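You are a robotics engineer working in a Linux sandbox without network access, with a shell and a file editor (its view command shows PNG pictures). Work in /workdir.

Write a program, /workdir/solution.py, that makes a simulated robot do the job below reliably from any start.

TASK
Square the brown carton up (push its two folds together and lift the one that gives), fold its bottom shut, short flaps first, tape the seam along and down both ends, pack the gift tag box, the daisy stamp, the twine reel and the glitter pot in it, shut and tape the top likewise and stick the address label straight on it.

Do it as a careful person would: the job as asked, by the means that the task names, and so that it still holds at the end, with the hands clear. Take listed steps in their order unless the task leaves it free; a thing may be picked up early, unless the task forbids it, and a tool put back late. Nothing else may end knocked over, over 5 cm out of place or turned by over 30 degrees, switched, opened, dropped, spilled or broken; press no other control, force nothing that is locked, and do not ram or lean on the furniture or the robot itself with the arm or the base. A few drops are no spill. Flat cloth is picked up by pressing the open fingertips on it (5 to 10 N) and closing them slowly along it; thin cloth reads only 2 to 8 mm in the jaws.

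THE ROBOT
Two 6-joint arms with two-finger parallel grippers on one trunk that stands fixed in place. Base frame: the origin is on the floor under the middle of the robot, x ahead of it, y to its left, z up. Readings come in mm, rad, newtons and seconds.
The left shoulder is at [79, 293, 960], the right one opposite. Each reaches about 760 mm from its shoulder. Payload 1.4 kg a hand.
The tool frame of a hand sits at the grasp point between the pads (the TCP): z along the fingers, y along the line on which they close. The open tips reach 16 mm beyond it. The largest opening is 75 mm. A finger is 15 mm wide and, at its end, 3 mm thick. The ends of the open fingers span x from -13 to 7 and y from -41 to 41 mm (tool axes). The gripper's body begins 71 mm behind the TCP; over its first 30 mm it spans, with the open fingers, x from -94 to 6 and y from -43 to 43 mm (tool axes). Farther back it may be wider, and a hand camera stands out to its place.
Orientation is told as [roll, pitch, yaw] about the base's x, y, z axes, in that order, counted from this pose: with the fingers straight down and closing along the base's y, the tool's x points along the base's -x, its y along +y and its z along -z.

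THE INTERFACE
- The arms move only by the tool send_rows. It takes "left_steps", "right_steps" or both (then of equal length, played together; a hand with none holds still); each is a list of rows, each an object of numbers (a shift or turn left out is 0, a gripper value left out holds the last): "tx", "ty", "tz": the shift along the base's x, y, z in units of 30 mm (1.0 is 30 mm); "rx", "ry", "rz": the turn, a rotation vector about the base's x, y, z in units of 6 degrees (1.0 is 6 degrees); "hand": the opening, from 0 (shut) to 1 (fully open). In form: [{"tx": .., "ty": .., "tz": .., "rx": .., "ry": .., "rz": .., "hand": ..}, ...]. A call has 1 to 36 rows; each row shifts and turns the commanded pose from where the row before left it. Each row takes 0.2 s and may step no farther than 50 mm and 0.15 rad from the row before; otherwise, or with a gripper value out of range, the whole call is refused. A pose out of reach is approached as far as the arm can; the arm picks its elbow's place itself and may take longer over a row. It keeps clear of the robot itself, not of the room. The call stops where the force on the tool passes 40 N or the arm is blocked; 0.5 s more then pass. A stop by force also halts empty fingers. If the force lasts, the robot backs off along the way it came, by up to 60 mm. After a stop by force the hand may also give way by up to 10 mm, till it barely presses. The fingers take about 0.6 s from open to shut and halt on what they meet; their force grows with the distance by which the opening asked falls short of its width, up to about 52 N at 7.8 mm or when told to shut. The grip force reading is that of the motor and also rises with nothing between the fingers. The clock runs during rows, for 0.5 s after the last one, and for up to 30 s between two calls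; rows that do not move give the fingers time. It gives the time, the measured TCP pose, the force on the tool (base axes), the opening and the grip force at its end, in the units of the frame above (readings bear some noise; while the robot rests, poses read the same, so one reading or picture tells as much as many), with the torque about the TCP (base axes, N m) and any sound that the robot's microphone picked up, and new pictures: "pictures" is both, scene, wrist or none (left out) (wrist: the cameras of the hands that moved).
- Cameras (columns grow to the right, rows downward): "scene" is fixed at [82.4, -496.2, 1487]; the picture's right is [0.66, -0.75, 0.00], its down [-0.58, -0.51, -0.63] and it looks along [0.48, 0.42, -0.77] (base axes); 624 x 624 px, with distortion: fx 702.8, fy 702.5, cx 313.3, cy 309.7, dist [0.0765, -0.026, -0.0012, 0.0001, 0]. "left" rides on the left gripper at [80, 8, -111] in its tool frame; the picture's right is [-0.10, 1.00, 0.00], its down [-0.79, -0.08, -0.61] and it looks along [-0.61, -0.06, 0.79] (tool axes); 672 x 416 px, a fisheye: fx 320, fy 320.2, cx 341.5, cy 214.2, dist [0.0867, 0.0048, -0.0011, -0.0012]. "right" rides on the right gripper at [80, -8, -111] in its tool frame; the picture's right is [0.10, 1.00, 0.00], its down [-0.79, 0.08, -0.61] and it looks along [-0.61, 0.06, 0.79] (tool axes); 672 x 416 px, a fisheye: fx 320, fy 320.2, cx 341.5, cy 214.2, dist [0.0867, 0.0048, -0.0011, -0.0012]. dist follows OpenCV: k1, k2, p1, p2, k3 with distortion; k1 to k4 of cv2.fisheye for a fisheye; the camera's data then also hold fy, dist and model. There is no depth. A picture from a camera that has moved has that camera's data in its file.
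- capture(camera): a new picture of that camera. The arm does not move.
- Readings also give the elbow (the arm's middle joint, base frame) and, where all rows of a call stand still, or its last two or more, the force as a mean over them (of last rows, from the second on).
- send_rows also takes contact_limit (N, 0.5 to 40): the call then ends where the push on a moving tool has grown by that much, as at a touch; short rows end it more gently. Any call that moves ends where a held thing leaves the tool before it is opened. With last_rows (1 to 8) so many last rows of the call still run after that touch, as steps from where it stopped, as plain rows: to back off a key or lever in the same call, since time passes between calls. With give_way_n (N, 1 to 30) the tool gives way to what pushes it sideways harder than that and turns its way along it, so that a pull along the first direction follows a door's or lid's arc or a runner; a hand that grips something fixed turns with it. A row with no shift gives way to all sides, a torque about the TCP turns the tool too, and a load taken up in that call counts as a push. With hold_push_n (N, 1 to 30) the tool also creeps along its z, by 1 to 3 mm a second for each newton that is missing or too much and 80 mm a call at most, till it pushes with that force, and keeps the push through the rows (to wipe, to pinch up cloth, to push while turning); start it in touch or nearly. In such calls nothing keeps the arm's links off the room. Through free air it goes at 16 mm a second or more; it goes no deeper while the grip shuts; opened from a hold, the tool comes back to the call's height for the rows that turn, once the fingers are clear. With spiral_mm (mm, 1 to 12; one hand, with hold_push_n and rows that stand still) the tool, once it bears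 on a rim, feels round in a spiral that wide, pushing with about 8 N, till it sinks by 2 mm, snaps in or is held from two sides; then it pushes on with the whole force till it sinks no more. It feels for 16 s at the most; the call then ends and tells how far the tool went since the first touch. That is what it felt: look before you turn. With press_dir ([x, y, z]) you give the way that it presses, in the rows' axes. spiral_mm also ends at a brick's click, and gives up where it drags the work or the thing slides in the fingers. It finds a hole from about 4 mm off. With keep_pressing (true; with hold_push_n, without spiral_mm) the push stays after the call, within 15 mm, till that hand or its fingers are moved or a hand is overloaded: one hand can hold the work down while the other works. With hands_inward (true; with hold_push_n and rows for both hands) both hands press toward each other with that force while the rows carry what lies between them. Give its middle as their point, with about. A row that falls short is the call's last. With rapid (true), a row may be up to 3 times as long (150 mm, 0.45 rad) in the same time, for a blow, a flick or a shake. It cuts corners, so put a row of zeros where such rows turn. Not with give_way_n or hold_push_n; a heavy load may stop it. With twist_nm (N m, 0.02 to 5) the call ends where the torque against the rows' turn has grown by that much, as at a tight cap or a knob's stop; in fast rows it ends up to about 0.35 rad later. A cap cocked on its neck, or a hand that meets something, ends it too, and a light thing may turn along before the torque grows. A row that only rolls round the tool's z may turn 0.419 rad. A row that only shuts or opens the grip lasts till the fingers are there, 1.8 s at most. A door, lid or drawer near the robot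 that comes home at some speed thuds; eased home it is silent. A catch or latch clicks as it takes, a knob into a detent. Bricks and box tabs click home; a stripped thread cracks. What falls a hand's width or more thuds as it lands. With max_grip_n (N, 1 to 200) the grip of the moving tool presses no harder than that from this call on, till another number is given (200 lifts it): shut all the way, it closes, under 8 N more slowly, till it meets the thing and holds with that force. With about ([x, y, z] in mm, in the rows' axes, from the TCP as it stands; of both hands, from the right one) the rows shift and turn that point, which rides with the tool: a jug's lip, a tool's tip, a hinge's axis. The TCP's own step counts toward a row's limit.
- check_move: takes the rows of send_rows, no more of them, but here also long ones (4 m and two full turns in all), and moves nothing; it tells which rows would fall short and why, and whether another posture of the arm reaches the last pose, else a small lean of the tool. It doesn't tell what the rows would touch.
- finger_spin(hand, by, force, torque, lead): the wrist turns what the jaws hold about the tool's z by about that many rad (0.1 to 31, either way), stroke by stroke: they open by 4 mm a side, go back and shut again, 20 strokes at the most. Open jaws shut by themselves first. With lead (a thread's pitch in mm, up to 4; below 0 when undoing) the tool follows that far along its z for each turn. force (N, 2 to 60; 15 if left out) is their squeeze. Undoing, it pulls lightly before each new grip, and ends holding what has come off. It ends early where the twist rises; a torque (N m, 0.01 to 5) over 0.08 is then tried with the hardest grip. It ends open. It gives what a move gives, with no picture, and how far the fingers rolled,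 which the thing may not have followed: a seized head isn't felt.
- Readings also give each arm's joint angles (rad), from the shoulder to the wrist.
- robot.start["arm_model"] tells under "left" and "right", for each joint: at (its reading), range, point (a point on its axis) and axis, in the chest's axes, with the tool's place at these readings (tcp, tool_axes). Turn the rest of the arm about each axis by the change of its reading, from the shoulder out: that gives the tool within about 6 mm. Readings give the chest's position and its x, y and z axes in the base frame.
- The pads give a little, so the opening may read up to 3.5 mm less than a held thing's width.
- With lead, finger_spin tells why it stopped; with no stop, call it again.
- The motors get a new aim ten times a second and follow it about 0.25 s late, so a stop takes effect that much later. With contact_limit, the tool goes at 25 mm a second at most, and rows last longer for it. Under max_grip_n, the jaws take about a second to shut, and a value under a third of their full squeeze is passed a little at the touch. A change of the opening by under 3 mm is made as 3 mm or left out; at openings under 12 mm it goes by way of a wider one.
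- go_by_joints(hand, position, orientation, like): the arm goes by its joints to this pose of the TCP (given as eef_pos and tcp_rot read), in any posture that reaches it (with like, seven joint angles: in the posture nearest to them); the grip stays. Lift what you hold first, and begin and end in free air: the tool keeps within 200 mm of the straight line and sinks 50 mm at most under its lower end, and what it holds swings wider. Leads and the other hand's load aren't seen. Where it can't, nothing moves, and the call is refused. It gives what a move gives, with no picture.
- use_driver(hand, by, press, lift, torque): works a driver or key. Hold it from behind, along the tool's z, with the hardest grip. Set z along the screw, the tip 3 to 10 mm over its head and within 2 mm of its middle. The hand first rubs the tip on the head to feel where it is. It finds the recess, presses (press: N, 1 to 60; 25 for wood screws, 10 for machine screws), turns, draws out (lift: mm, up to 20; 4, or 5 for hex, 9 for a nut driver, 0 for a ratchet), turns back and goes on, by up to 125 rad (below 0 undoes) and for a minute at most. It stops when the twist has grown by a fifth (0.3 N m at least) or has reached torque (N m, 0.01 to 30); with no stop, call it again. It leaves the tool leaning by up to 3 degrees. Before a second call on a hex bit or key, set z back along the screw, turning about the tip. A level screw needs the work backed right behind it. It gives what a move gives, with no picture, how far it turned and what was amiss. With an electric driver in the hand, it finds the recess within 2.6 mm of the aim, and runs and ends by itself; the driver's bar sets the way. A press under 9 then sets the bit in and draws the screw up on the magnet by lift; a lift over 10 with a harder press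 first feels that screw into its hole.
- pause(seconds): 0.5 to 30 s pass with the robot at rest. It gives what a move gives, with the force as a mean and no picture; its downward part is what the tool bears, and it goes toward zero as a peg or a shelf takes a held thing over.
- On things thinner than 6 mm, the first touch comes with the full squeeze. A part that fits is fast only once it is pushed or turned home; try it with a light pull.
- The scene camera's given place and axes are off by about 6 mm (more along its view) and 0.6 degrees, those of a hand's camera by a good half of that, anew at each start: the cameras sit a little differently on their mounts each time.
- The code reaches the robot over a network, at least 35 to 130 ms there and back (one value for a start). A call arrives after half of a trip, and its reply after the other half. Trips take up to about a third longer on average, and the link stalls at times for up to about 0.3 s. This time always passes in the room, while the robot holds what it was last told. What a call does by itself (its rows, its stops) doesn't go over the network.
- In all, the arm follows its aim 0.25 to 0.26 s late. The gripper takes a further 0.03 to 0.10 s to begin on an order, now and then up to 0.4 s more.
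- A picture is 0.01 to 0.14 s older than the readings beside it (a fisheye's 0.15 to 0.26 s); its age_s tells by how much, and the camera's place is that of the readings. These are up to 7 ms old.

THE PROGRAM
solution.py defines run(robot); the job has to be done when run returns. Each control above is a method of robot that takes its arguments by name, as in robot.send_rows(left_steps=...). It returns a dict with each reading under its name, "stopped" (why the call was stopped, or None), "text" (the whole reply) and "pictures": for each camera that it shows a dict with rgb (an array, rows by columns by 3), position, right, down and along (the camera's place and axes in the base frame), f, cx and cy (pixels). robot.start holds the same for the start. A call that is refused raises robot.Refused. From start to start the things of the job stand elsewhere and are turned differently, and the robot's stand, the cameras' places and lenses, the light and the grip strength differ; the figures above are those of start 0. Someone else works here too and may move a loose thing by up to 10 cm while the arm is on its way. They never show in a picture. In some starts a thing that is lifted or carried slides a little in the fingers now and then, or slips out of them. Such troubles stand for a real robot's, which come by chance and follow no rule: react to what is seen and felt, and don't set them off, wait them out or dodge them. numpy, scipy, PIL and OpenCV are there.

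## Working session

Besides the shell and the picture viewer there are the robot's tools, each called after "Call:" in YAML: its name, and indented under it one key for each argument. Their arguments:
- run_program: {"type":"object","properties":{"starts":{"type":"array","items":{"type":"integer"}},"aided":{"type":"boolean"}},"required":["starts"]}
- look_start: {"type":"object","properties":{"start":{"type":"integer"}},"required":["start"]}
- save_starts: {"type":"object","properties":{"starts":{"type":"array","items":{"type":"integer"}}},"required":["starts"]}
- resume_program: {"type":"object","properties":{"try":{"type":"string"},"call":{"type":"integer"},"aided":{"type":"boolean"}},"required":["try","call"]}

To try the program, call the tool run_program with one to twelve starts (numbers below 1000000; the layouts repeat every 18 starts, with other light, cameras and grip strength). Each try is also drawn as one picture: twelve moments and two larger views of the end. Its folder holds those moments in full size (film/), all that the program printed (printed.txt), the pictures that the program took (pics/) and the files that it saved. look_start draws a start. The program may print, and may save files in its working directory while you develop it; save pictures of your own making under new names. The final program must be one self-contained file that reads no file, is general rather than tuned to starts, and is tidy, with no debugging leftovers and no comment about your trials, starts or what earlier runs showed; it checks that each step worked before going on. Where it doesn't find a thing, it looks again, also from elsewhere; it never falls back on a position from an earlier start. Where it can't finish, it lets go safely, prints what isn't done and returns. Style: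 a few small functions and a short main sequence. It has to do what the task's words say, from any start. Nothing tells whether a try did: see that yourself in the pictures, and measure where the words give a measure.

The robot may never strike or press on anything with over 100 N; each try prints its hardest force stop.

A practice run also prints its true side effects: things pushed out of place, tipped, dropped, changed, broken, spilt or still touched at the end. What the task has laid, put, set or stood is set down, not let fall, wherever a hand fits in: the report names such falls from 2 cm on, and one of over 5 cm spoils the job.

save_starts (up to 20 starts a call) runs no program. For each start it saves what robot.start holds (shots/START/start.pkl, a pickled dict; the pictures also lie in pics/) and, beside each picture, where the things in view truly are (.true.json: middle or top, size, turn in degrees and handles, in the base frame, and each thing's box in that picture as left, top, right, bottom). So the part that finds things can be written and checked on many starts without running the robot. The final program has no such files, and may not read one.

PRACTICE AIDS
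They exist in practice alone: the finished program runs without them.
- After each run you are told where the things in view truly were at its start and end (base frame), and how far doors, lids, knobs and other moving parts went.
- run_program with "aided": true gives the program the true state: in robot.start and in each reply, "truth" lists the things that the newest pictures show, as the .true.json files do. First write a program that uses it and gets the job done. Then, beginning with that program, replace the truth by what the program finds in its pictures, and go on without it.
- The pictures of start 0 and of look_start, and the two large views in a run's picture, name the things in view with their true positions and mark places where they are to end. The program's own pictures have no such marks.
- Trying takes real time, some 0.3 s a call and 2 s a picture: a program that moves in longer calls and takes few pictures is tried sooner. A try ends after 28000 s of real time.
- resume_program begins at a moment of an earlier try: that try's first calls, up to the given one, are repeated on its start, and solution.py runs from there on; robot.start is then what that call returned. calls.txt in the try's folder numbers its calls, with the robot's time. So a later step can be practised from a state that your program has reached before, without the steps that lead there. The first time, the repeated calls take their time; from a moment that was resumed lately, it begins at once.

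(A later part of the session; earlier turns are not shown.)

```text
truly, parts that move: brown carton front bottom flap turns from 90 (shut) to 0 (open) degrees: 0 at the start, -1.1 to 90.4 on the way, 87.4 at the end; brown carton left bottom flap turns from 90 (shut) to 0 (open) degrees: 0 at the start, -6.7 to 145.7 on the way, 89.6 at the end; brown carton back bottom flap turns from 90 (shut) to 0 (open) degrees: 0 at the start, -8.4 to 90.4 on the way, 88.2 at the end; brown carton left wall turns from 90 (shut) to 0 (open) degrees: 2 at the start, 2 to 135 on the way, 87.4 at the end; brown carton right bottom flap turns from 90 (shut) to 0 (open) degrees: -0 at the start, -15 to 157.9 on the way, 93.9 at the end; brown carton left top flap turns from 90 (shut) to 0 (open) degrees: 0 at the start, -1.2 to 1 on the way, 1 at the end; brown carton front top flap turns from 90 (shut) to 0 (open) degrees: 0 at the start, -1.3 to 9.3 on the way, -1.3 at the end; brown carton back wall turns from 90 (shut) to 0 (open) degrees: 178 at the start, 45 to 178 on the way, 92.6 at the end
Trouble: the right arm could not be measured against the mat.
Trouble: a hand was stopped: stopped in row 36 (right hand): the arm was blocked; the commanded pose is now the measured one.
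Trouble: a hand was stopped: stopped in row 14 (right hand): the arm was blocked; the commanded pose is now the measured one.
The right arm could not withdraw: a hand was stopped: stopped in row 36 (right hand): the arm was blocked; the commanded pose is now the measured one.
Trouble: 'gun'.
Trouble: a hand was stopped: stopped in row 36 (right hand): the arm was blocked; the commanded pose is now the measured one.
Trouble: a hand was stopped at work: out of reach.
GAVE UP 7 tape the bottom

start 108: the program ran to its end; ended at 1180 s after 536 calls; force stops 0; side effects: none; picture: runs/105_start108/film.png
truly, at the start (base frame, mm): gift tag box middle [473.0, 194.0, 758.0], turned -92.0 degrees; brown carton inside top [452.0, -91.0, 818.0], turned -107.0 degrees; daisy stamp middle [387.0, 120.0, 756.0], turned -92.0 degrees; twine reel middle [390.0, 204.0, 761.0], turned -92.0 degrees; glitter pot middle [471.0, 109.0, 761.0], turned -92.0 degrees; address label middle [620.0, 174.0, 815.0], turned -88.0 degrees; picking tray middle [430.0, 160.0, 746.0], turned -92.0 degrees; brown carton front bottom flap middle [410.0, -78.0, 742.0], turned to 0.0 degrees (shut 90.0, open 0.0); brown carton left bottom flap middle [422.0, -50.0, 748.0], turned to 0.0 degrees (shut 90.0, open 0.0); brown carton back bottom flap middle [365.0, -221.0, 751.0], turned to 0.0 degrees (shut 90.0, open 0.0); brown carton right bottom flap middle [360.0, -251.0, 744.0], turned to -0.0 degrees (shut 90.0, open 0.0); brown carton left wall middle [503.0, -75.0, 748.0], turned to 2.0 degrees (shut 90.0, open 0.0); brown carton back wall middle [450.0, -247.0, 751.0], turned to 178.0 degrees (shut 90.0, open 0.0); brown carton right wall middle [441.0, -276.0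, 744.0], turned to 2.0 degrees (shut 90.0, open 0.0); label feeder middle [646.0, 175.0, 777.0], turned -88.0 degrees; brown carton left top flap middle [584.0, -101.0, 748.0], turned to 0.0 degrees (shut 90.0, open 0.0)
truly, at the end (base frame, mm): brown carton middle [513.0, -61.0, 792.0], turned -26.0 degrees; gift tag box middle [473.0, 194.0, 758.0], turned -92.0 degrees; brown carton inside top [479.0, -130.0, 748.0], turned -26.0 degrees; daisy stamp middle [387.0, 120.0, 756.0], turned -92.0 degrees; twine reel middle [390.0, 204.0, 761.0], turned -92.0 degrees; glitter pot middle [471.0, 109.0, 761.0], turned -92.0 degrees; address label middle [620.0, 174.0, 815.0], turned -88.0 degrees; picking tray middle [430.0, 160.0, 746.0], turned -92.0 degrees
truly, parts that move: brown carton front bottom flap turns from 90 (shut) to 0 (open) degrees: 0 at the start, -4.1 to 90.5 on the way, 90.3 at the end; brown carton left bottom flap turns from 90 (shut) to 0 (open) degrees: 0 at the start, -2 to 157.5 on the way, 90.6 at the end; brown carton back bottom flap turns from 90 (shut) to 0 (open) degrees: 0 at the start, -25.1 to 90.5 on the way, 90.1 at the end; brown carton right bottom flap turns from 90 (shut) to 0 (open) degrees: -0 at the start, -0.6 to 144.3 on the way, 90 at the end; brown carton left wall turns from 90 (shut) to 0 (open) degrees: 2 at the start, 2 to 135 on the way, 89.2 at the end; brown carton back wall turns from 90 (shut) to 0 (open) degrees: 178 at the start, 45 to 178 on the way, 90.8 at the end; brown carton right wall turns from 90 (shut) to 0 (open) degrees: 2 at the start, 2 to 135 on the way, 89.2 at the end; brown carton left top flap turns from 90 (shut) to 0 (open) degrees: 0 at the start, -1.4 to 0 on the way, -1 at the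 end
Trouble: the carton did not turn over.
Trouble: a hand was stopped: out of reach.
Trouble: a hand was stopped: out of reach.
Trouble: a hand was stopped: out of reach.
Trouble: a hand was stopped: out of reach.
Trouble: a hand was stopped: out of reach.
GAVE UP 9 pack the goods

start 109: the program ran to its end; ended at 1068 s after 495 calls; force stops 0; side effects: none; picture: runs/105_start109/film.png
truly, at the start (base frame, mm): brown carton middle [378.0, -112.0, 742.0], turned -97.0 degrees; gift tag box middle [372.0, 210.0, 758.0], turned -90.0 degrees; brown carton inside top [334.0, -106.0, 818.0], turned -97.0 degrees; daisy stamp middle [288.0, 133.0, 756.0], turned -90.0 degrees; twine reel middle [288.0, 217.0, 761.0], turned -90.0 degrees; glitter pot middle [372.0, 125.0, 761.0], turned -90.0 degrees; address label middle [505.0, 145.0, 815.0], turned -94.0 degrees; brown carton left bottom flap middle [297.0, -72.0, 748.0], turned to 0.0 degrees (shut 90.0, open 0.0); brown carton front bottom flap middle [290.0, -101.0, 742.0], turned to 0.0 degrees (shut 90.0, open 0.0); brown carton left wall middle [381.0, -82.0, 748.0], turned to 2.0 degrees (shut 90.0, open 0.0); picking tray middle [330.0, 175.0, 746.0], turned -90.0 degrees; brown carton left top flap middle [466.0, -92.0, 748.0], turned to 0.0 degrees (shut 90.0, open 0.0); brown carton back bottom flap middle [272.0, -250.0, 751.0], turned to 0.0 degrees (shut 90.0, open 0.0); brown carton front top flap middle [466.0, -122.0, 742.0], turned to 0.0 degrees (shut 90.0, open 0.0); brown carton back wall middle [360.0, -261.0, 751.0], turned to 178.0 degrees (shut 90.0, open 0.0); brown carton right bottom flap middle [273.0, -281.0, 744.0], turned to -0.0 degrees (shut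 90.0, open 0.0)
truly, at the end (base frame, mm): brown carton middle [459.0, -45.0, 792.0], turned -24.0 degrees; gift tag box middle [372.0, 210.0, 758.0], turned -90.0 degrees; brown carton inside top [428.0, -115.0, 748.0], turned -24.0 degrees; daisy stamp middle [288.0, 133.0, 756.0], turned -90.0 degrees; twine reel middle [288.0, 217.0, 761.0], turned -90.0 degrees; glitter pot middle [372.0, 125.0, 761.0], turned -90.0 degrees; address label middle [505.0, 145.0, 815.0], turned -94.0 degrees; picking tray middle [330.0, 175.0, 746.0], turned -90.0 degrees; label feeder middle [531.0, 143.0, 777.0], turned -94.0 degrees
truly, parts that move: brown carton left bottom flap turns from 90 (shut) to 0 (open) degrees: 0 at the start, -3.4 to 148 on the way, 89.9 at the end; brown carton front bottom flap turns from 90 (shut) to 0 (open) degrees: 0 at the start, -1.8 to 90.3 on the way, 90.2 at the end; brown carton left wall turns from 90 (shut) to 0 (open) degrees: 2 at the start, 2 to 135 on the way, 89.2 at the end; brown carton left top flap turns from 90 (shut) to 0 (open) degrees: 0 at the start, -1.4 to 0 on the way, -1 at the end; brown carton back bottom flap turns from 90 (shut) to 0 (open) degrees: 0 at the start, -25.6 to 90.4 on the way, 90.1 at the end; brown carton front top flap turns from 90 (shut) to 0 (open) degrees: 0 at the start, -1.6 to 4.5 on the way, 1.2 at the end; brown carton back wall turns from 90 (shut) to 0 (open) degrees: 178 at the start, 45 to 178 on the way, 90.8 at the end; brown carton right bottom flap turns from 90 (shut) to 0 (open) degrees: -0 at the start, -5.1 to 142.5 on the way, 89.9 at the end
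Trouble: a hand was stopped: out of reach.
Trouble: a hand was stopped: out of reach.
Trouble: a hand was stopped: out of reach.
Trouble: a hand was stopped: out of reach.
Trouble: a hand was stopped: out of reach.
GAVE UP 9 pack the goods

start 110: the program ran to its end; ended at 859 s after 409 calls; force stops 0; side effects: none; picture: runs/105_start110/film.png
truly, at the start (base frame, mm): brown carton middle [384.0, -28.0, 742.0], turned -88.0 degrees; gift tag box middle [375.0, 251.0, 758.0], turned -79.0 degrees; brown carton inside top [340.0, -30.0, 818.0], turned -88.0 degrees; daisy stamp middle [307.0, 159.0, 756.0], turned -79.0 degrees; twine reel middle [291.0, 241.0, 761.0], turned -79.0 degrees; glitter pot middle [391.0, 167.0, 761.0], turned -79.0 degrees; address label middle [511.0, 186.0, 815.0], turned -90.0 degrees; picking tray middle [340.0, 208.0, 746.0], turned -79.0 degrees; brown carton left bottom flap middle [298.0, -1.0, 748.0], turned to 0.0 degrees (shut 90.0, open 0.0); brown carton front bottom flap middle [295.0, -31.0, 742.0], turned to 0.0 degrees (shut 90.0, open 0.0); brown carton back bottom flap middle [300.0, -181.0, 751.0], turned to 0.0 degrees (shut 90.0, open 0.0); brown carton left wall middle [383.0, 2.0, 748.0], turned to 2.0 degrees (shut 90.0, open 0.0); brown carton right bottom flap middle [305.0, -211.0, 744.0], turned to -0.0 degrees (shut 90.0, open 0.0); brown carton back wall middle [389.0, -178.0, 751.0], turned to 178.0 degrees (shut 90.0, open 0.0); label feeder middle [537.0, 186.0, 777.0], turned -90.0 degrees; brown carton right wall middle [390.0, -209.0, 744.0], turned to 2.0 degrees (shut 90.0, open 0.0)
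truly, at the end (base frame, mm): brown carton middle [472.0, 19.0, 895.0], turned -3.0 degrees; gift tag box middle [375.0, 251.0, 758.0], turned -79.0 degrees; daisy stamp middle [307.0, 159.0, 756.0], turned -79.0 degrees; twine reel middle [291.0, 241.0, 761.0], turned -79.0 degrees; glitter pot middle [391.0, 167.0, 761.0], turned -79.0 degrees; address label middle [511.0, 186.0, 815.0], turned -90.0 degrees; picking tray middle [340.0, 208.0, 746.0], turned -79.0 degrees; brown carton front bottom flap middle [476.0, 92.0, 865.0], turned to 52.8 degrees (shut 90.0, open 0.0); brown carton left bottom flap middle [409.0, 69.0, 820.0], turned to 88.9 degrees (shut 90.0, open 0.0); label feeder middle [537.0, 186.0, 777.0], turned -90.0 degrees
truly, parts that move: brown carton left bottom flap turns from 90 (shut) to 0 (open) degrees: 0 at the start, -1.3 to 148.4 on the way, 88.9 at the end; brown carton front bottom flap turns from 90 (shut) to 0 (open) degrees: 0 at the start, -2.3 to 90.3 on the way, 52.8 at the end; brown carton back bottom flap turns from 90 (shut) to 0 (open) degrees: 0 at the start, -13.7 to 90.3 on the way, 85.7 at the end; brown carton left wall turns from 90 (shut) to 0 (open) degrees: 2 at the start, 2 to 135 on the way, 88.1 at the end; brown carton right bottom flap turns from 90 (shut) to 0 (open) degrees: -0 at the start, -0.5 to 144.7 on the way, 88.8 at the end; brown carton back wall turns from 90 (shut) to 0 (open) degrees: 178 at the start, 45 to 178 on the way, 91.9 at the end; brown carton right wall turns from 90 (shut) to 0 (open) degrees: 2 at the start, 2 to 135 on the way, 87.4 at the end; brown carton left top flap turns from 90 (shut) to 0 (open) degrees: 0 at the start, -1.4 to 0 on the way, 0 at the end
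Trouble: the tape did not take hold.
Trouble: the carton is not to be seen as it should stand.
Trouble: the carton is not to be seen as it should stand.
Trouble: the carton is not to be seen as it should stand.
Trouble: the carton is not to be seen as it should stand.
GAVE UP 7 tape the bottom

start 112: the program ran to its end; ended at 2238 s after 1132 calls; force stops 1, the hardest at 40 N; side effects: none; picture: runs/105_start112/film.png
truly, at the start (base frame, mm): gift tag box middle [542.0, 148.0, 758.0], turned -107.0 degrees; brown carton inside top [484.0, -104.0, 818.0], turned -114.0 degrees; daisy stamp middle [439.0, 100.0, 756.0], turned -107.0 degrees; twine reel middle [464.0, 180.0, 761.0], turned -107.0 degrees; glitter pot middle [516.0, 67.0, 761.0], turned -107.0 degrees; address label middle [681.0, 104.0, 815.0], turned -82.0 degrees; brown carton back bottom flap middle [382.0, -223.0, 751.0], turned to 0.0 degrees (shut 90.0, open 0.0); picking tray middle [491.0, 127.0, 746.0], turned -107.0 degrees; brown carton right bottom flap middle [373.0, -252.0, 744.0], turned to -0.0 degrees (shut 90.0, open 0.0); brown carton front bottom flap middle [444.0, -86.0, 742.0], turned to 0.0 degrees (shut 90.0, open 0.0); brown carton left bottom flap middle [460.0, -60.0, 748.0], turned to 0.0 degrees (shut 90.0, open 0.0); brown carton back wall middle [463.0, -259.0, 751.0], turned to 178.0 degrees (shut 90.0, open 0.0); brown carton right wall middle [450.0, -287.0, 744.0], turned to 2.0 degrees (shut 90.0, open 0.0); brown carton left wall middle [537.0, -95.0, 748.0], turned to 2.0 degrees (shut 90.0, open 0.0); brown carton back top flap middle [544.0, -296.0, 751.0], turned to 0.0 degrees (shut 90.0, open 0.0); brown carton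 right top flap middle [528.0, -322.0, 744.0], turned to -0.0 degrees (shut 90.0, open 0.0)
truly, at the end (base frame, mm): brown carton middle [505.0, -63.0, 792.0], turned -40.0 degrees; address label middle [475.0, -95.0, 845.0], turned -130.0 degrees; picking tray middle [491.0, 127.0, 746.0], turned -107.0 degrees
truly, parts that move: brown carton back bottom flap turns from 90 (shut) to 0 (open) degrees: 0 at the start, -21.3 to 90.4 on the way, 89.9 at the end; brown carton right bottom flap turns from 90 (shut) to 0 (open) degrees: -0 at the start, -2.6 to 146.5 on the way, 89.7 at the end; brown carton front bottom flap turns from 90 (shut) to 0 (open) degrees: 0 at the start, -0.7 to 90.5 on the way, 90 at the end; brown carton left bottom flap turns from 90 (shut) to 0 (open) degrees: 0 at the start, -6.3 to 157.2 on the way, 89.7 at the end; brown carton back wall turns from 90 (shut) to 0 (open) degrees: 178 at the start, 45 to 178 on the way, 90.5 at the end; brown carton right wall turns from 90 (shut) to 0 (open) degrees: 2 at the start, 2 to 135 on the way, 89.5 at the end; brown carton left wall turns from 90 (shut) to 0 (open) degrees: 2 at the start, 2 to 135 on the way, 89.5 at the end; brown carton back top flap turns from 90 (shut) to 0 (open) degrees: 0 at the start, -11.8 to 90.5 on the way, 89.9 at the end
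Trouble: a hand was stopped: stopped in row 6 (left hand): the force on the tool passed its limit at 40 N (the readings are from after the stop); the commanded pose is now the measured one.
Trouble: a hand was stopped at work: stopped in row 1 (right hand): the arm was blocked; the commanded pose is now the measured one.
Trouble: the right hand cannot get at its work.
done up to 15

start 115: the program ran to its end; ended at 1980 s after 980 calls; force stops 0; side effects: none; picture: runs/105_start115/film.png
truly, at the start (base frame, mm): gift tag box middle [474.0, 161.0, 758.0], turned -95.0 degrees; brown carton inside top [447.0, -120.0, 818.0], turned -104.0 degrees; daisy stamp middle [383.0, 92.0, 756.0], turned -95.0 degrees; twine reel middle [391.0, 176.0, 761.0], turned -95.0 degrees; glitter pot middle [466.0, 76.0, 761.0], turned -95.0 degrees; address label middle [606.0, 95.0, 815.0], turned -85.0 degrees; brown carton front bottom flap middle [405.0, -109.0, 742.0], turned to 0.0 degrees (shut 90.0, open 0.0); brown carton left bottom flap middle [416.0, -81.0, 748.0], turned to 0.0 degrees (shut 90.0, open 0.0); picking tray middle [429.0, 130.0, 746.0], turned -95.0 degrees; brown carton back bottom flap middle [368.0, -255.0, 751.0], turned to 0.0 degrees (shut 90.0, open 0.0); brown carton left wall middle [498.0, -102.0, 748.0], turned to 2.0 degrees (shut 90.0, open 0.0); brown carton right bottom flap middle [364.0, -285.0, 744.0], turned to -0.0 degrees (shut 90.0, open 0.0); brown carton back wall middle [454.0, -276.0, 751.0], turned to 178.0 degrees (shut 90.0, open 0.0); brown carton right wall middle [446.0, -306.0, 744.0], turned to 2.0 degrees (shut 90.0, open 0.0); brown carton left top flap middle [580.0, -123.0, 748.0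], turned to 0.0 degrees (shut 90.0, open 0.0); brown carton front top flap middle [577.0, -153.0, 742.0], turned to 0.0 degrees (shut 90.0, open 0.0)
truly, at the end (base frame, mm): brown carton middle [516.0, -68.0, 792.0], turned -42.0 degrees; address label middle [487.0, -103.0, 845.0], turned -132.0 degrees; picking tray middle [429.0, 130.0, 746.0], turned -95.0 degrees
truly, parts that move: brown carton front bottom flap turns from 90 (shut) to 0 (open) degrees: 0 at the start, -2.2 to 90.6 on the way, 90 at the end; brown carton left bottom flap turns from 90 (shut) to 0 (open) degrees: 0 at the start, -2 to 162 on the way, 89.7 at the end; brown carton back bottom flap turns from 90 (shut) to 0 (open) degrees: 0 at the start, -14.8 to 90.5 on the way, 90 at the end; brown carton left wall turns from 90 (shut) to 0 (open) degrees: 2 at the start, 2 to 135 on the way, 89.8 at the end; brown carton right bottom flap turns from 90 (shut) to 0 (open) degrees: -0 at the start, -5.6 to 143.2 on the way, 89.7 at the end; brown carton back wall turns from 90 (shut) to 0 (open) degrees: 178 at the start, 45 to 178 on the way, 90.2 at the end; brown carton right wall turns from 90 (shut) to 0 (open) degrees: 2 at the start, 2 to 135 on the way, 89.8 at the end; brown carton left top flap turns from 90 (shut) to 0 (open) degrees: 0 at the start, -1.4 to 155.7 on the way, 90.3 at the end
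Trouble: the left arm found no clear way.
done up to 15

start 118: the program ran to its end; ended at 1120 s after 488 calls; force stops 0; side effects: none; picture: runs/105_start118/film.png
truly, at the start (base frame, mm): brown carton middle [306.0, -81.0, 742.0], turned -87.0 degrees; gift tag box middle [346.0, 197.0, 758.0], turned -95.0 degrees; brown carton inside top [261.0, -84.0, 818.0], turned -87.0 degrees; daisy stamp middle [256.0, 127.0, 756.0], turned -95.0 degrees; twine reel middle [263.0, 211.0, 761.0], turned -95.0 degrees; glitter pot middle [339.0, 112.0, 761.0], turned -95.0 degrees; address label middle [473.0, 168.0, 815.0], turned -104.0 degrees; picking tray middle [301.0, 165.0, 746.0], turned -95.0 degrees; brown carton left wall middle [304.0, -51.0, 748.0], turned to 2.0 degrees (shut 90.0, open 0.0); brown carton left bottom flap middle [219.0, -56.0, 748.0], turned to 0.0 degrees (shut 90.0, open 0.0); label feeder middle [498.0, 162.0, 777.0], turned -104.0 degrees; brown carton front bottom flap middle [217.0, -86.0, 742.0], turned to 0.0 degrees (shut 90.0, open 0.0); brown carton left top flap middle [389.0, -46.0, 748.0], turned to 0.0 degrees (shut 90.0, open 0.0); brown carton front top flap middle [394.0, -76.0, 742.0], turned to 0.0 degrees (shut 90.0, open 0.0); brown carton back wall middle [314.0, -231.0, 751.0], turned to 178.0 degrees (shut 90.0, open 0.0); brown carton back bottom flap middle [225.0, -236.0, 751.0], turned to 0.0 degrees (shut 90.0, open 0.0)
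truly, at the end (base frame, mm): brown carton middle [416.0, -46.0, 792.0], turned -20.0 degrees; gift tag box middle [346.0, 197.0, 758.0], turned -95.0 degrees; brown carton inside top [390.0, -118.0, 748.0], turned -20.0 degrees; daisy stamp middle [256.0, 127.0, 756.0], turned -95.0 degrees; twine reel middle [263.0, 211.0, 761.0], turned -95.0 degrees; glitter pot middle [339.0, 112.0, 761.0], turned -95.0 degrees; address label middle [473.0, 168.0, 815.0], turned -104.0 degrees; picking tray middle [301.0, 165.0, 746.0], turned -95.0 degrees; label feeder middle [498.0, 162.0, 777.0], turned -104.0 degrees; yellow t-shirt middle [618.0, 365.0, 778.0], its own corners (two of the hem, then the upper outer ends) [[650.0, 268.0, 747.0], [653.0, 360.0, 745.0], [690.0, 434.0, 748.0], [523.0, 331.0, 745.0]], the middle of its top edge [578.0, 460.0, 755.0], 23% lying open; sorting tub middle [607.0, 367.0, 770.0], turned 0.0 degrees
truly, parts that move: brown carton left wall turns from 90 (shut) to 0 (open) degrees: 2 at the start, 2 to 135 on the way, 88.6 at the end; brown carton left bottom flap turns from 90 (shut) to 0 (open) degrees: 0 at the start, -3.5 to 155.5 on the way, 89.9 at the end; brown carton front bottom flap turns from 90 (shut) to 0 (open) degrees: 0 at the start, -2.7 to 90.4 on the way, 90.3 at the end; brown carton left top flap turns from 90 (shut) to 0 (open) degrees: 0 at the start, -1.4 to 0 on the way, -1 at the end; brown carton front top flap turns from 90 (shut) to 0 (open) degrees: 0 at the start, -0.4 to 4.1 on the way, 1.1 at the end; brown carton back wall turns from 90 (shut) to 0 (open) degrees: 178 at the start, 45 to 178 on the way, 91.4 at the end; brown carton back bottom flap turns from 90 (shut) to 0 (open) degrees: 0 at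 the start, -18.2 to 90.4 on the way, 90.2 at the end; brown carton right bottom flap turns from 90 (shut) to 0 (open) degrees: -0 at the start, -5.4 to 142.5 on the way, 89.9 at the end
Trouble: a hand was stopped: out of reach.
Trouble: a hand was stopped: out of reach.
Trouble: a hand was stopped: out of reach.
Trouble: a hand was stopped: out of reach.
Trouble: a hand was stopped: out of reach.
GAVE UP 9 pack the goods

start 119: the program ran to its end; ended at 2173 s after 1054 calls; force stops 0; side effects: none; picture: runs/105_start119/film.png
truly, at the start (base frame, mm): brown carton middle [518.0, -81.0, 742.0], turned -86.0 degrees; gift tag box middle [532.0, 205.0, 758.0], turned -84.0 degrees; brown carton inside top [474.0, -84.0, 818.0], turned -86.0 degrees; daisy stamp middle [457.0, 120.0, 756.0], turned -84.0 degrees; twine reel middle [448.0, 203.0, 761.0], turned -84.0 degrees; glitter pot middle [541.0, 121.0, 761.0], turned -84.0 degrees; address label middle [663.0, 162.0, 815.0], turned -94.0 degrees; brown carton left bottom flap middle [432.0, -57.0, 748.0], turned to 0.0 degrees (shut 90.0, open 0.0); brown carton front bottom flap middle [430.0, -87.0, 742.0], turned to 0.0 degrees (shut 90.0, open 0.0); picking tray middle [494.0, 166.0, 746.0], turned -84.0 degrees; brown carton back bottom flap middle [439.0, -236.0, 751.0], turned to 0.0 degrees (shut 90.0, open 0.0); brown carton left wall middle [516.0, -51.0, 748.0], turned to 2.0 degrees (shut 90.0, open 0.0); brown carton right bottom flap middle [445.0, -266.0, 744.0], turned to -0.0 degrees (shut 90.0, open 0.0); brown carton back wall middle [528.0, -231.0, 751.0], turned to 178.0 degrees (shut 90.0, open 0.0); brown carton right wall middle [530.0, -261.0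, 744.0], turned to 2.0 degrees (shut 90.0, open 0.0); brown carton left top flap middle [601.0, -46.0, 748.0], turned to 0.0 degrees (shut 90.0, open 0.0)
truly, at the end (base frame, mm): brown carton middle [522.0, -50.0, 792.0], turned -42.0 degrees; address label middle [491.0, -79.0, 845.0], turned -131.0 degrees; picking tray middle [494.0, 166.0, 746.0], turned -84.0 degrees
truly, parts that move: brown carton left bottom flap turns from 90 (shut) to 0 (open) degrees: 0 at the start, -2.8 to 157.7 on the way, 89.7 at the end; brown carton front bottom flap turns from 90 (shut) to 0 (open) degrees: 0 at the start, -2 to 90.5 on the way, 90 at the end; brown carton back bottom flap turns from 90 (shut) to 0 (open) degrees: 0 at the start, -18.6 to 90.4 on the way, 90 at the end; brown carton left wall turns from 90 (shut) to 0 (open) degrees: 2 at the start, 2 to 135 on the way, 89.7 at the end; brown carton right bottom flap turns from 90 (shut) to 0 (open) degrees: -0 at the start, -1 to 145.1 on the way, 89.9 at the end; brown carton back wall turns from 90 (shut) to 0 (open) degrees: 178 at the start, 45 to 178 on the way, 90.3 at the end; brown carton right wall turns from 90 (shut) to 0 (open) degrees: 2 at the start, 2 to 135 on the way, 89.7 at the end; brown carton left top flap turns from 90 (shut) to 0 (open) degrees: 0 at the start, -1.4 to 155.4 on the way, 92 at the end
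Trouble: the carton was moved.
Trouble: a hand was stopped: out of reach.
Trouble: a hand was stopped: out of reach.
done up to 15

start 120: the program ran to its end; ended at 1541 s after 799 calls; force stops 0; side effects: none; picture: runs/105_start120/film.png
truly, at the start (base frame, mm): brown carton middle [379.0, -21.0, 742.0], turned -110.0 degrees; gift tag box middle [380.0, 257.0, 758.0], turned -97.0 degrees; brown carton inside top [337.0, -5.0, 818.0], turned -110.0 degrees; daisy stamp middle [288.0, 191.0, 756.0], turned -97.0 degrees; twine reel middle [298.0, 274.0, 761.0], turned -97.0 degrees; glitter pot middle [371.0, 173.0, 761.0], turned -97.0 degrees; address label middle [522.0, 217.0, 815.0], turned -85.0 degrees; brown carton front bottom flap middle [296.0, 10.0, 742.0], turned to 0.0 degrees (shut 90.0, open 0.0); brown carton back bottom flap middle [244.0, -131.0, 751.0], turned to 0.0 degrees (shut 90.0, open 0.0); picking tray middle [335.0, 227.0, 746.0], turned -97.0 degrees; brown carton left bottom flap middle [310.0, 37.0, 748.0], turned to 0.0 degrees (shut 90.0, open 0.0); brown carton back wall middle [328.0, -161.0, 751.0], turned to 178.0 degrees (shut 90.0, open 0.0); brown carton left wall middle [389.0, 8.0, 748.0], turned to 2.0 degrees (shut 90.0, open 0.0); brown carton front top flap middle [462.0, -51.0, 742.0], turned to 0.0 degrees (shut 90.0, open 0.0); brown carton back top flap middle [411.0, -192.0, 751.0], turned to 0.0 degrees (shut 90.0, open 0.0); brown carton left top flap middle [469.0, -21.0, 748.0], turned to 0.0 degrees (shut 90.0, open 0.0)
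truly, at the end (base frame, mm): brown carton middle [395.0, -170.0, 866.0], turned -40.0 degrees; gift tag box middle [380.0, 257.0, 758.0], turned -97.0 degrees; brown carton inside top [444.0, -111.0, 911.0], turned -40.0 degrees; daisy stamp middle [288.0, 191.0, 756.0], turned -97.0 degrees; twine reel middle [298.0, 274.0, 761.0], turned -97.0 degrees; glitter pot middle [371.0, 173.0, 761.0], turned -97.0 degrees; address label middle [522.0, 217.0, 815.0], turned -85.0 degrees; picking tray middle [335.0, 227.0, 746.0], turned -97.0 degrees
truly, parts that move: brown carton front bottom flap turns from 90 (shut) to 0 (open) degrees: 0 at the start, -2.1 to 90.4 on the way, 90.3 at the end; brown carton back bottom flap turns from 90 (shut) to 0 (open) degrees: 0 at the start, -18.6 to 90.4 on the way, 90.3 at the end; brown carton left bottom flap turns from 90 (shut) to 0 (open) degrees: 0 at the start, -0.9 to 153.4 on the way, 90.7 at the end; brown carton back wall turns from 90 (shut) to 0 (open) degrees: 178 at the start, 45 to 178 on the way, 91.2 at the end; brown carton left wall turns from 90 (shut) to 0 (open) degrees: 2 at the start, 2 to 135 on the way, 88.8 at the end; brown carton front top flap turns from 90 (shut) to 0 (open) degrees: 0 at the start, -3.3 to 4.5 on the way, -0.3 at the end; brown carton back top flap turns from 90 (shut) to 0 (open) degrees: 0 at the start, -0.4 to 5 on the way, 0.6 at the end; brown carton left top flap turns from 90 (shut) to 0 (open) degrees: 0 at the start, -1.4 to 0 on the way, -0.7 at the end
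Trouble: the tape does not cover the seam.
Trouble: the tape does not cover the seam.
Trouble: the tape does not cover the seam.
Trouble: the tape does not cover the seam.
Trouble: the tape does not cover the seam.
GAVE UP 7 tape the bottom

start 123: the program ran to its end; ended at 1086 s after 479 calls; force stops 0; side effects: none; picture: runs/105_start123/film.png
truly, at the start (base frame, mm): brown carton middle [529.0, -152.0, 742.0], turned -82.0 degrees; gift tag box middle [522.0, 160.0, 758.0], turned -90.0 degrees; brown carton inside top [485.0, -158.0, 818.0], turned -82.0 degrees; daisy stamp middle [438.0, 83.0, 756.0], turned -90.0 degrees; twine reel middle [438.0, 167.0, 761.0], turned -90.0 degrees; glitter pot middle [522.0, 75.0, 761.0], turned -90.0 degrees; address label middle [657.0, 88.0, 815.0], turned -95.0 degrees; brown carton left bottom flap middle [441.0, -133.0, 748.0], turned to 0.0 degrees (shut 90.0, open 0.0); picking tray middle [480.0, 125.0, 746.0], turned -90.0 degrees; brown carton front bottom flap middle [441.0, -164.0, 742.0], turned to 0.0 degrees (shut 90.0, open 0.0); brown carton left wall middle [525.0, -122.0, 748.0], turned to 2.0 degrees (shut 90.0, open 0.0); brown carton back bottom flap middle [461.0, -312.0, 751.0], turned to 0.0 degrees (shut 90.0, open 0.0); brown carton right bottom flap middle [469.0, -342.0, 744.0], turned to -0.0 degrees (shut 90.0, open 0.0); brown carton back wall middle [549.0, -300.0, 751.0], turned to 178.0 degrees (shut 90.0, open 0.0); brown carton left top flap middle [609.0, -110.0, 748.0], turned to 0.0 degrees (shut 90.0, open 0.0); brown carton right wall middle [553.0, -330.0, 744.0], turned to 2.0 degrees (shut 90.0, open 0.0)
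truly, at the end (base frame, mm): brown carton middle [519.0, -103.0, 792.0], turned -31.0 degrees; gift tag box middle [522.0, 160.0, 758.0], turned -90.0 degrees; brown carton inside top [480.0, -169.0, 748.0], turned -31.0 degrees; daisy stamp middle [438.0, 83.0, 756.0], turned -90.0 degrees; twine reel middle [438.0, 167.0, 761.0], turned -90.0 degrees; glitter pot middle [522.0, 75.0, 761.0], turned -90.0 degrees; address label middle [657.0, 88.0, 815.0], turned -95.0 degrees; picking tray middle [480.0, 125.0, 746.0], turned -90.0 degrees
truly, parts that move: brown carton left bottom flap turns from 90 (shut) to 0 (open) degrees: 0 at the start, -8.6 to 147.3 on the way, 89.8 at the end; brown carton front bottom flap turns from 90 (shut) to 0 (open) degrees: 0 at the start, -2.3 to 90.4 on the way, 90.2 at the end; brown carton left wall turns from 90 (shut) to 0 (open) degrees: 2 at the start, 2 to 135 on the way, 89.4 at the end; brown carton back bottom flap turns from 90 (shut) to 0 (open) degrees: 0 at the start, -17.6 to 90.4 on the way, 90.1 at the end; brown carton right bottom flap turns from 90 (shut) to 0 (open) degrees: -0 at the start, -6.8 to 143.4 on the way, 89.8 at the end; brown carton back wall turns from 90 (shut) to 0 (open) degrees: 178 at the start, 45 to 178 on the way, 90.6 at the end; brown carton left top flap turns from 90 (shut) to 0 (open) degrees: 0 at the start, -1.4 to 0 on the way, -1 at the end; brown carton right wall turns from 90 (shut) to 0 (open) degrees: 2 at the start, 2 to 135 on the way, 89.4 at the end
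Trouble: the left arm found no clear way.
Trouble: a hand was stopped: out of reach.
Trouble: a hand was stopped: out of reach.
Trouble: a hand was stopped: out of reach.
Trouble: a hand was stopped: out of reach.
GAVE UP 9 pack the goods
```

```bash
cd /workdir && grep "STOPPED\|TROUBLE" runs/105_*/log.txt | cut -c1-260
```

```text
runs/105_start108/log.txt:[438] TROUBLE the carton did not turn over persist/turn_over/expect
runs/105_start108/log.txt:[489] STOPPED short [array([380.6, 134.9])] pack_goods/shift/hold/pinch/approach/travel
runs/105_start108/log.txt:[489] TROUBLE a hand was stopped: out of reach persist/pack_goods/shift/hold/pinch/approach/travel/go/expect
runs/105_start108/log.txt:[495] STOPPED short [array([44.3,  0.5])] withdraw
runs/105_start108/log.txt:[499] STOPPED short [array([382.4, 135.1])] pack_goods/shift/hold/pinch/approach/travel
runs/105_start108/log.txt:[499] TROUBLE a hand was stopped: out of reach persist/pack_goods/shift/hold/pinch/approach/travel/go/expect
runs/105_start108/log.txt:[505] STOPPED short [array([44.3,  0.5])] withdraw
runs/105_start108/log.txt:[509] STOPPED short [array([382.1, 135.2])] pack_goods/shift/hold/pinch/approach/travel
runs/105_start108/log.txt:[509] TROUBLE a hand was stopped: out of reach persist/pack_goods/shift/hold/pinch/approach/travel/go/expect
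runs/105_start108/log.txt:[515] STOPPED short [array([44.3,  0.5])] withdraw
runs/105_start108/log.txt:[519] STOPPED short [array([383.1, 135.2])] pack_goods/shift/hold/pinch/approach/travel
runs/105_start108/log.txt:[519] TROUBLE a hand was stopped: out of reach persist/pack_goods/shift/hold/pinch/approach/travel/go/expect
runs/105_start108/log.txt:[525] STOPPED short [array([44.3,  0.5])] withdraw
runs/105_start108/log.txt:[529] STOPPED short [array([382.7, 135.1])] pack_goods/shift/hold/pinch/approach/travel
runs/105_start108/log.txt:[529] TROUBLE a hand was stopped: out of reach persist/pack_goods/shift/hold/pinch/approach/travel/go/expect
runs/105_start108/log.txt:[535] STOPPED short [array([44.3,  0.5])] withdraw
runs/105_start109/log.txt:[448] STOPPED short [array([363.2, 143.1])] pack_goods/shift/hold/pinch/approach/travel
runs/105_start109/log.txt:[448] TROUBLE a hand was stopped: out of reach persist/pack_goods/shift/hold/pinch/approach/travel/go/expect
runs/105_start109/log.txt:[454] STOPPED short [array([44.3,  0.5])] withdraw
runs/105_start109/log.txt:[458] STOPPED short [array([367.9, 142.4])] pack_goods/shift/hold/pinch/approach/travel
runs/105_start109/log.txt:[458] TROUBLE a hand was stopped: out of reach persist/pack_goods/shift/hold/pinch/approach/travel/go/expect
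runs/105_start109/log.txt:[464] STOPPED short [array([44.3,  0.5])] withdraw
runs/105_start109/log.txt:[468] STOPPED short [array([366.5, 142.5])] pack_goods/shift/hold/pinch/approach/travel
runs/105_start109/log.txt:[468] TROUBLE a hand was stopped: out of reach persist/pack_goods/shift/hold/pinch/approach/travel/go/expect
runs/105_start109/log.txt:[474] STOPPED short [array([29.5,  0.3])] withdraw
runs/105_start109/log.txt:[478] STOPPED short [array([367.2, 142.6])] pack_goods/shift/hold/pinch/approach/travel
runs/105_start109/log.txt:[478] TROUBLE a hand was stopped: out of reach persist/pack_goods/shift/hold/pinch/approach/travel/go/expect
runs/105_start109/log.txt:[484] STOPPED short [array([29.5,  0.3])] withdraw
runs/105_start109/log.txt:[488] STOPPED short [array([367.5, 142.4])] pack_goods/shift/hold/pinch/approach/travel
runs/105_start109/log.txt:[488] TROUBLE a hand was stopped: out of reach persist/pack_goods/shift/hold/pinch/approach/travel/go/expect
runs/105_start109/log.txt:[494] STOPPED short [array([44.3,  0.5])] withdraw
runs/105_start110/log.txt:[359] TROUBLE the tape did not take hold persist/tape_end/run_tape/tape/expect
runs/105_start110/log.txt:[375] TROUBLE the carton is not to be seen as it should stand persist/tape_end/locate/expect
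runs/105_start110/log.txt:[384] TROUBLE the carton is not to be seen as it should stand persist/tape_end/locate/expect
runs/105_start110/log.txt:[393] TROUBLE the carton is not to be seen as it should stand persist/tape_end/locate/expect
runs/105_start110/log.txt:[402] TROUBLE the carton is not to be seen as it should stand persist/tape_end/locate/expect
runs/105_start112/log.txt:[96] STOPPED stopped in row 6 (left hand): the force on the tool passed its limit at 40 N (the readings are from after the stop); the commanded pose is now the measured one erect/open_up/advance
runs/105_start112/log.txt:[96] TROUBLE a hand was stopped: stopped in row 6 (left hand): the force on the tool passed its limit at 40 N (the readings are from after the stop); the commanded pose is now the measured one persist/erect/open_up/advance/go/expect
runs/105_start112/log.txt:[382] STOPPED stopped in row 7 (right hand): the arm was blocked; the commanded pose is now the measured one tape_end/run_tape/tape/roll/work
runs/105_start112/log.txt:[383] STOPPED stopped in row 4 (right hand): the arm was blocked; the commanded pose is now the measured one tape_end/run_tape/tape/roll/work
runs/105_start112/log.txt:[387] STOPPED stopped in row 1 (right hand): the arm was blocked; the commanded pose is now the measured one tape_end/run_tape/tape/roll/work
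runs/105_start112/log.txt:[387] TROUBLE a hand was stopped at work: stopped in row 1 (right hand): the arm was blocked; the commanded pose is now the measured one persist/tape_end/run_tape/tape/roll/work/expect
runs/105_start112/log.txt:[648] TROUBLE the right hand cannot get at its work persist/pack_goods/pack/pick/reach_for/<lambda>/adopt
runs/105_start113/log.txt:[271] TROUBLE there is no place from which the tape gun can be taken persist/fold_longs/ready_gun/gun_berths
runs/105_start113/log.txt:[371] STOPPED stopped in row 36 (right hand): the arm was blocked; the commanded pose is now the measured one tape_end/run_tape/tape/travel
runs/105_start113/log.txt:[371] TROUBLE a hand was stopped: stopped in row 36 (right hand): the arm was blocked; the commanded pose is now the measured one persist/tape_end/run_tape/tape/travel/go/expect
runs/105_start113/log.txt:[420] STOPPED stopped in row 36 (right hand): the arm was blocked; the commanded pose is now the measured one tape_end/run_tape/tape/travel
runs/105_start113/log.txt:[420] TROUBLE a hand was stopped: stopped in row 36 (right hand): the arm was blocked; the commanded pose is now the measured one persist/tape_end/run_tape/tape/travel/go/expect
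runs/105_start113/log.txt:[470] STOPPED stopped in row 36 (right hand): the arm was blocked; the commanded pose is now the measured one tape_end/run_tape/tape/travel
runs/105_start113/log.txt:[470] TROUBLE a hand was stopped: stopped in row 36 (right hand): the arm was blocked; the commanded pose is now the measured one persist/tape_end/run_tape/tape/travel/go/expect
runs/105_start113/log.txt:[492] STOPPED short [array([5.3, 0.7])] tape_end/run_tape/lift_gun/take_gun/move
runs/105_start113/log.txt:[494] STOPPED short [array([2.8, 0.6])] tape_end/run_tape/lift_gun/take_gun/move
runs/105_start113/log.txt:[577] STOPPED short [array([14. ,  1.4])] tape_end/run_tape/put_back/set_free/move
runs/105_start113/log.txt:[626] TROUBLE there is no place where the hands can do the work persist/pack_goods/rehearsed/rehearsed
runs/105_start113/log.txt:[634] TROUBLE there is no place where the hands can do the work persist/pack_goods/rehearsed/rehearsed
runs/105_start113/log.txt:[642] TROUBLE there is no place where the hands can do the work persist/pack_goods/rehearsed/rehearsed
runs/105_start115/log.txt:[459] TROUBLE the left arm found no clear way persist/pack_goods/shift/hold/rest/travel/route
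runs/105_start118/log.txt:[441] STOPPED short [array([335.2, 132.4])] pack_goods/shift/hold/pinch/approach/travel
runs/105_start118/log.txt:[441] TROUBLE a hand was stopped: out of reach persist/pack_goods/shift/hold/pinch/approach/travel/go/expect
runs/105_start118/log.txt:[447] STOPPED short [array([44.3,  0.4])] withdraw
runs/105_start118/log.txt:[451] STOPPED short [array([351.1, 135.1])] pack_goods/shift/hold/pinch/approach/travel
runs/105_start118/log.txt:[451] TROUBLE a hand was stopped: out of reach persist/pack_goods/shift/hold/pinch/approach/travel/go/expect
runs/105_start118/log.txt:[457] STOPPED short [array([44.3,  0.4])] withdraw
runs/105_start118/log.txt:[461] STOPPED short [array([352.1, 135.2])] pack_goods/shift/hold/pinch/approach/travel
runs/105_start118/log.txt:[461] TROUBLE a hand was stopped: out of reach persist/pack_goods/shift/hold/pinch/approach/travel/go/expect
runs/105_start118/log.txt:[467] STOPPED short [array([44.3,  0.4])] withdraw
runs/105_start118/log.txt:[471] STOPPED short [array([353.9, 135.5])] pack_goods/shift/hold/pinch/approach/travel
runs/105_start118/log.txt:[471] TROUBLE a hand was stopped: out of reach persist/pack_goods/shift/hold/pinch/approach/travel/go/expect
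runs/105_start118/log.txt:[477] STOPPED short [array([44.3,  0.4])] withdraw
runs/105_start118/log.txt:[481] STOPPED short [array([352. , 135.1])] pack_goods/shift/hold/pinch/approach/travel
runs/105_start118/log.txt:[481] TROUBLE a hand was stopped: out of reach persist/pack_goods/shift/hold/pinch/approach/travel/go/expect
runs/105_start118/log.txt:[487] STOPPED short [array([44.3,  0.4])] withdraw
runs/105_start119/log.txt:[484] TROUBLE the carton was moved persist/pack_goods/shift/hold/pinch/approach/expect
runs/105_start119/log.txt:[494] STOPPED short [array([394.1, 141.4])] pack_goods/shift/hold/pinch/approach/travel
runs/105_start119/log.txt:[494] TROUBLE a hand was stopped: out of reach persist/pack_goods/shift/hold/pinch/approach/travel/go/expect
runs/105_start119/log.txt:[500] STOPPED short [array([29.5,  0.3])] withdraw
runs/105_start119/log.txt:[504] STOPPED short [array([396.3, 142.2])] pack_goods/shift/hold/pinch/approach/travel
runs/105_start119/log.txt:[504] TROUBLE a hand was stopped: out of reach persist/pack_goods/shift/hold/pinch/approach/travel/go/expect
runs/105_start119/log.txt:[510] STOPPED short [array([44.3,  0.5])] withdraw
runs/105_start120/log.txt:[400] TROUBLE the tape does not cover the seam persist/tape_end/expect
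runs/105_start120/log.txt:[492] TROUBLE the tape does not cover the seam persist/tape_end/expect
runs/105_start120/log.txt:[591] TROUBLE the tape does not cover the seam persist/tape_end/expect
runs/105_start120/log.txt:[694] TROUBLE the tape does not cover the seam persist/tape_end/expect
runs/105_start120/log.txt:[792] TROUBLE the tape does not cover the seam persist/tape_end/expect
runs/105_start121/log.txt:[501] TROUBLE there is no place where the hands can do the work persist/pack_goods/rehearsed/rehearsed
runs/105_start121/log.txt:[509] TROUBLE there is no place where the hands can do the work persist/pack_goods/rehearsed/rehearsed
runs/105_start121/log.txt:[517] TROUBLE there is no place where the hands can do the work persist/pack_goods/rehearsed/rehearsed
runs/105_start121/log.txt:[525] TROUBLE there is no place where the hands can do the work persist/pack_goods/rehearsed/rehearsed
runs/105_start121/log.txt:[533] TROUBLE there is no place where the hands can do the work persist/pack_goods/rehearsed/rehearsed
runs/105_start122/log.txt:[58] TROUBLE the right arm could not be measured against the mat persist/calibrate/expect
runs/105_start122/log.txt:[446] STOPPED stopped in row 36 (right hand): the arm was blocked; the commanded pose is now the measured one tape_end/run_tape/tape/travel
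runs/105_start122/log.txt:[446] TROUBLE a hand was stopped: stopped in row 36 (right hand): the arm was blocked; the commanded pose is now the measured one persist/tape_end/run_tape/tape/travel/go/expect
runs/105_start122/log.txt:[473] STOPPED stopped in row 14 (right hand): the arm was blocked; the commanded pose is now the measured one tape_end/run_tape/tape/travel
runs/105_start122/log.txt:[473] TROUBLE a hand was stopped: stopped in row 14 (right hand): the arm was blocked; the commanded pose is now the measured one persist/tape_end/run_tape/tape/travel/go/expect
runs/105_start122/log.txt:[478] STOPPED stopped in row 36 (right hand): the arm was blocked; the commanded pose is now the measured one withdraw/put_back/travel
runs/105_start122/log.txt:[478] TROUBLE 'gun' persist/tape_end/ready_gun
runs/105_start122/log.txt:[501] STOPPED short [array([15.2,  1.4])] tape_end/run_tape/lift_gun/take_gun/move
runs/105_start122/log.txt:[503] STOPPED short [array([7.6, 1.1])] tape_end/run_tape/lift_gun/take_gun/move
runs/105_start122/log.txt:[507] STOPPED stopped in row 36 (right hand): the arm was blocked; the commanded pose is now the measured one tape_end/run_tape/tape/travel
runs/105_start122/log.txt:[507] TROUBLE a hand was stopped: stopped in row 36 (right hand): the arm was blocked; the commanded pose is now the measured one persist/tape_end/run_tape/tape/travel/go/expect
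runs/105_start122/log.txt:[580] STOPPED stopped in row 3 (right hand): the arm was blocked; the commanded pose is now the measured one tape_end/run_tape/tape/roll/work
runs/105_start122/log.txt:[581] STOPPED stopped in row 8 (right hand): the arm was blocked; the commanded pose is now the measured one tape_end/run_tape/tape/roll/work
runs/105_start122/log.txt:[583] STOPPED stopped in row 6 (right hand): the arm was blocked; the commanded pose is now the measured one tape_end/run_tape/tape/roll/work
runs/105_start122/log.txt:[595] STOPPED stopped in row 1 (right hand): the arm was blocked; the commanded pose is now the measured one tape_end/run_tape/tape/roll/work
runs/105_start122/log.txt:[627] STOPPED short [array([88. , 16.9])] tape_end/run_tape/tape/roll/work
runs/105_start122/log.txt:[628] STOPPED short [array([98.9, 18.7])] tape_end/run_tape/tape/roll/work
runs/105_start122/log.txt:[629] STOPPED short [array([98.9, 18.7])] tape_end/run_tape/tape/roll/work
runs/105_start122/log.txt:[629] TROUBLE a hand was stopped at work: out of reach persist/tape_end/run_tape/tape/roll/work/expect
runs/105_start123/log.txt:[432] TROUBLE the left arm found no clear way persist/pack_goods/shift/hold/rest/travel/route
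runs/105_start123/log.txt:[442] STOPPED short [array([360.9, 149. ])] pack_goods/shift/hold/pinch/approach/travel
runs/105_start123/log.txt:[442] TROUBLE a hand was stopped: out of reach persist/pack_goods/shift/hold/pinch/approach/travel/go/expect
runs/105_start123/log.txt:[448] STOPPED short [array([29.6,  0.3])] withdraw
runs/105_start123/log.txt:[452] STOPPED short [array([364.6, 148.5])] pack_goods/shift/hold/pinch/approach/travel
runs/105_start123/log.txt:[452] TROUBLE a hand was stopped: out of reach persist/pack_goods/shift/hold/pinch/approach/travel/go/expect
runs/105_start123/log.txt:[458] STOPPED short [array([29.7,  0.2])] withdraw
runs/105_start123/log.txt:[462] STOPPED short [array([363.5, 148.5])] pack_goods/shift/hold/pinch/approach/travel
runs/105_start123/log.txt:[462] TROUBLE a hand was stopped: out of reach persist/pack_goods/shift/hold/pinch/approach/travel/go/expect
runs/105_start123/log.txt:[468] STOPPED short [array([29.7,  0.2])] withdraw
runs/105_start123/log.txt:[472] STOPPED short [array([363.3, 148.4])] pack_goods/shift/hold/pinch/approach/travel
runs/105_start123/log.txt:[472] TROUBLE a hand was stopped: out of reach persist/pack_goods/shift/hold/pinch/approach/travel/go/expect
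runs/105_start123/log.txt:[478] STOPPED short [array([29.7,  0.2])] withdraw
```

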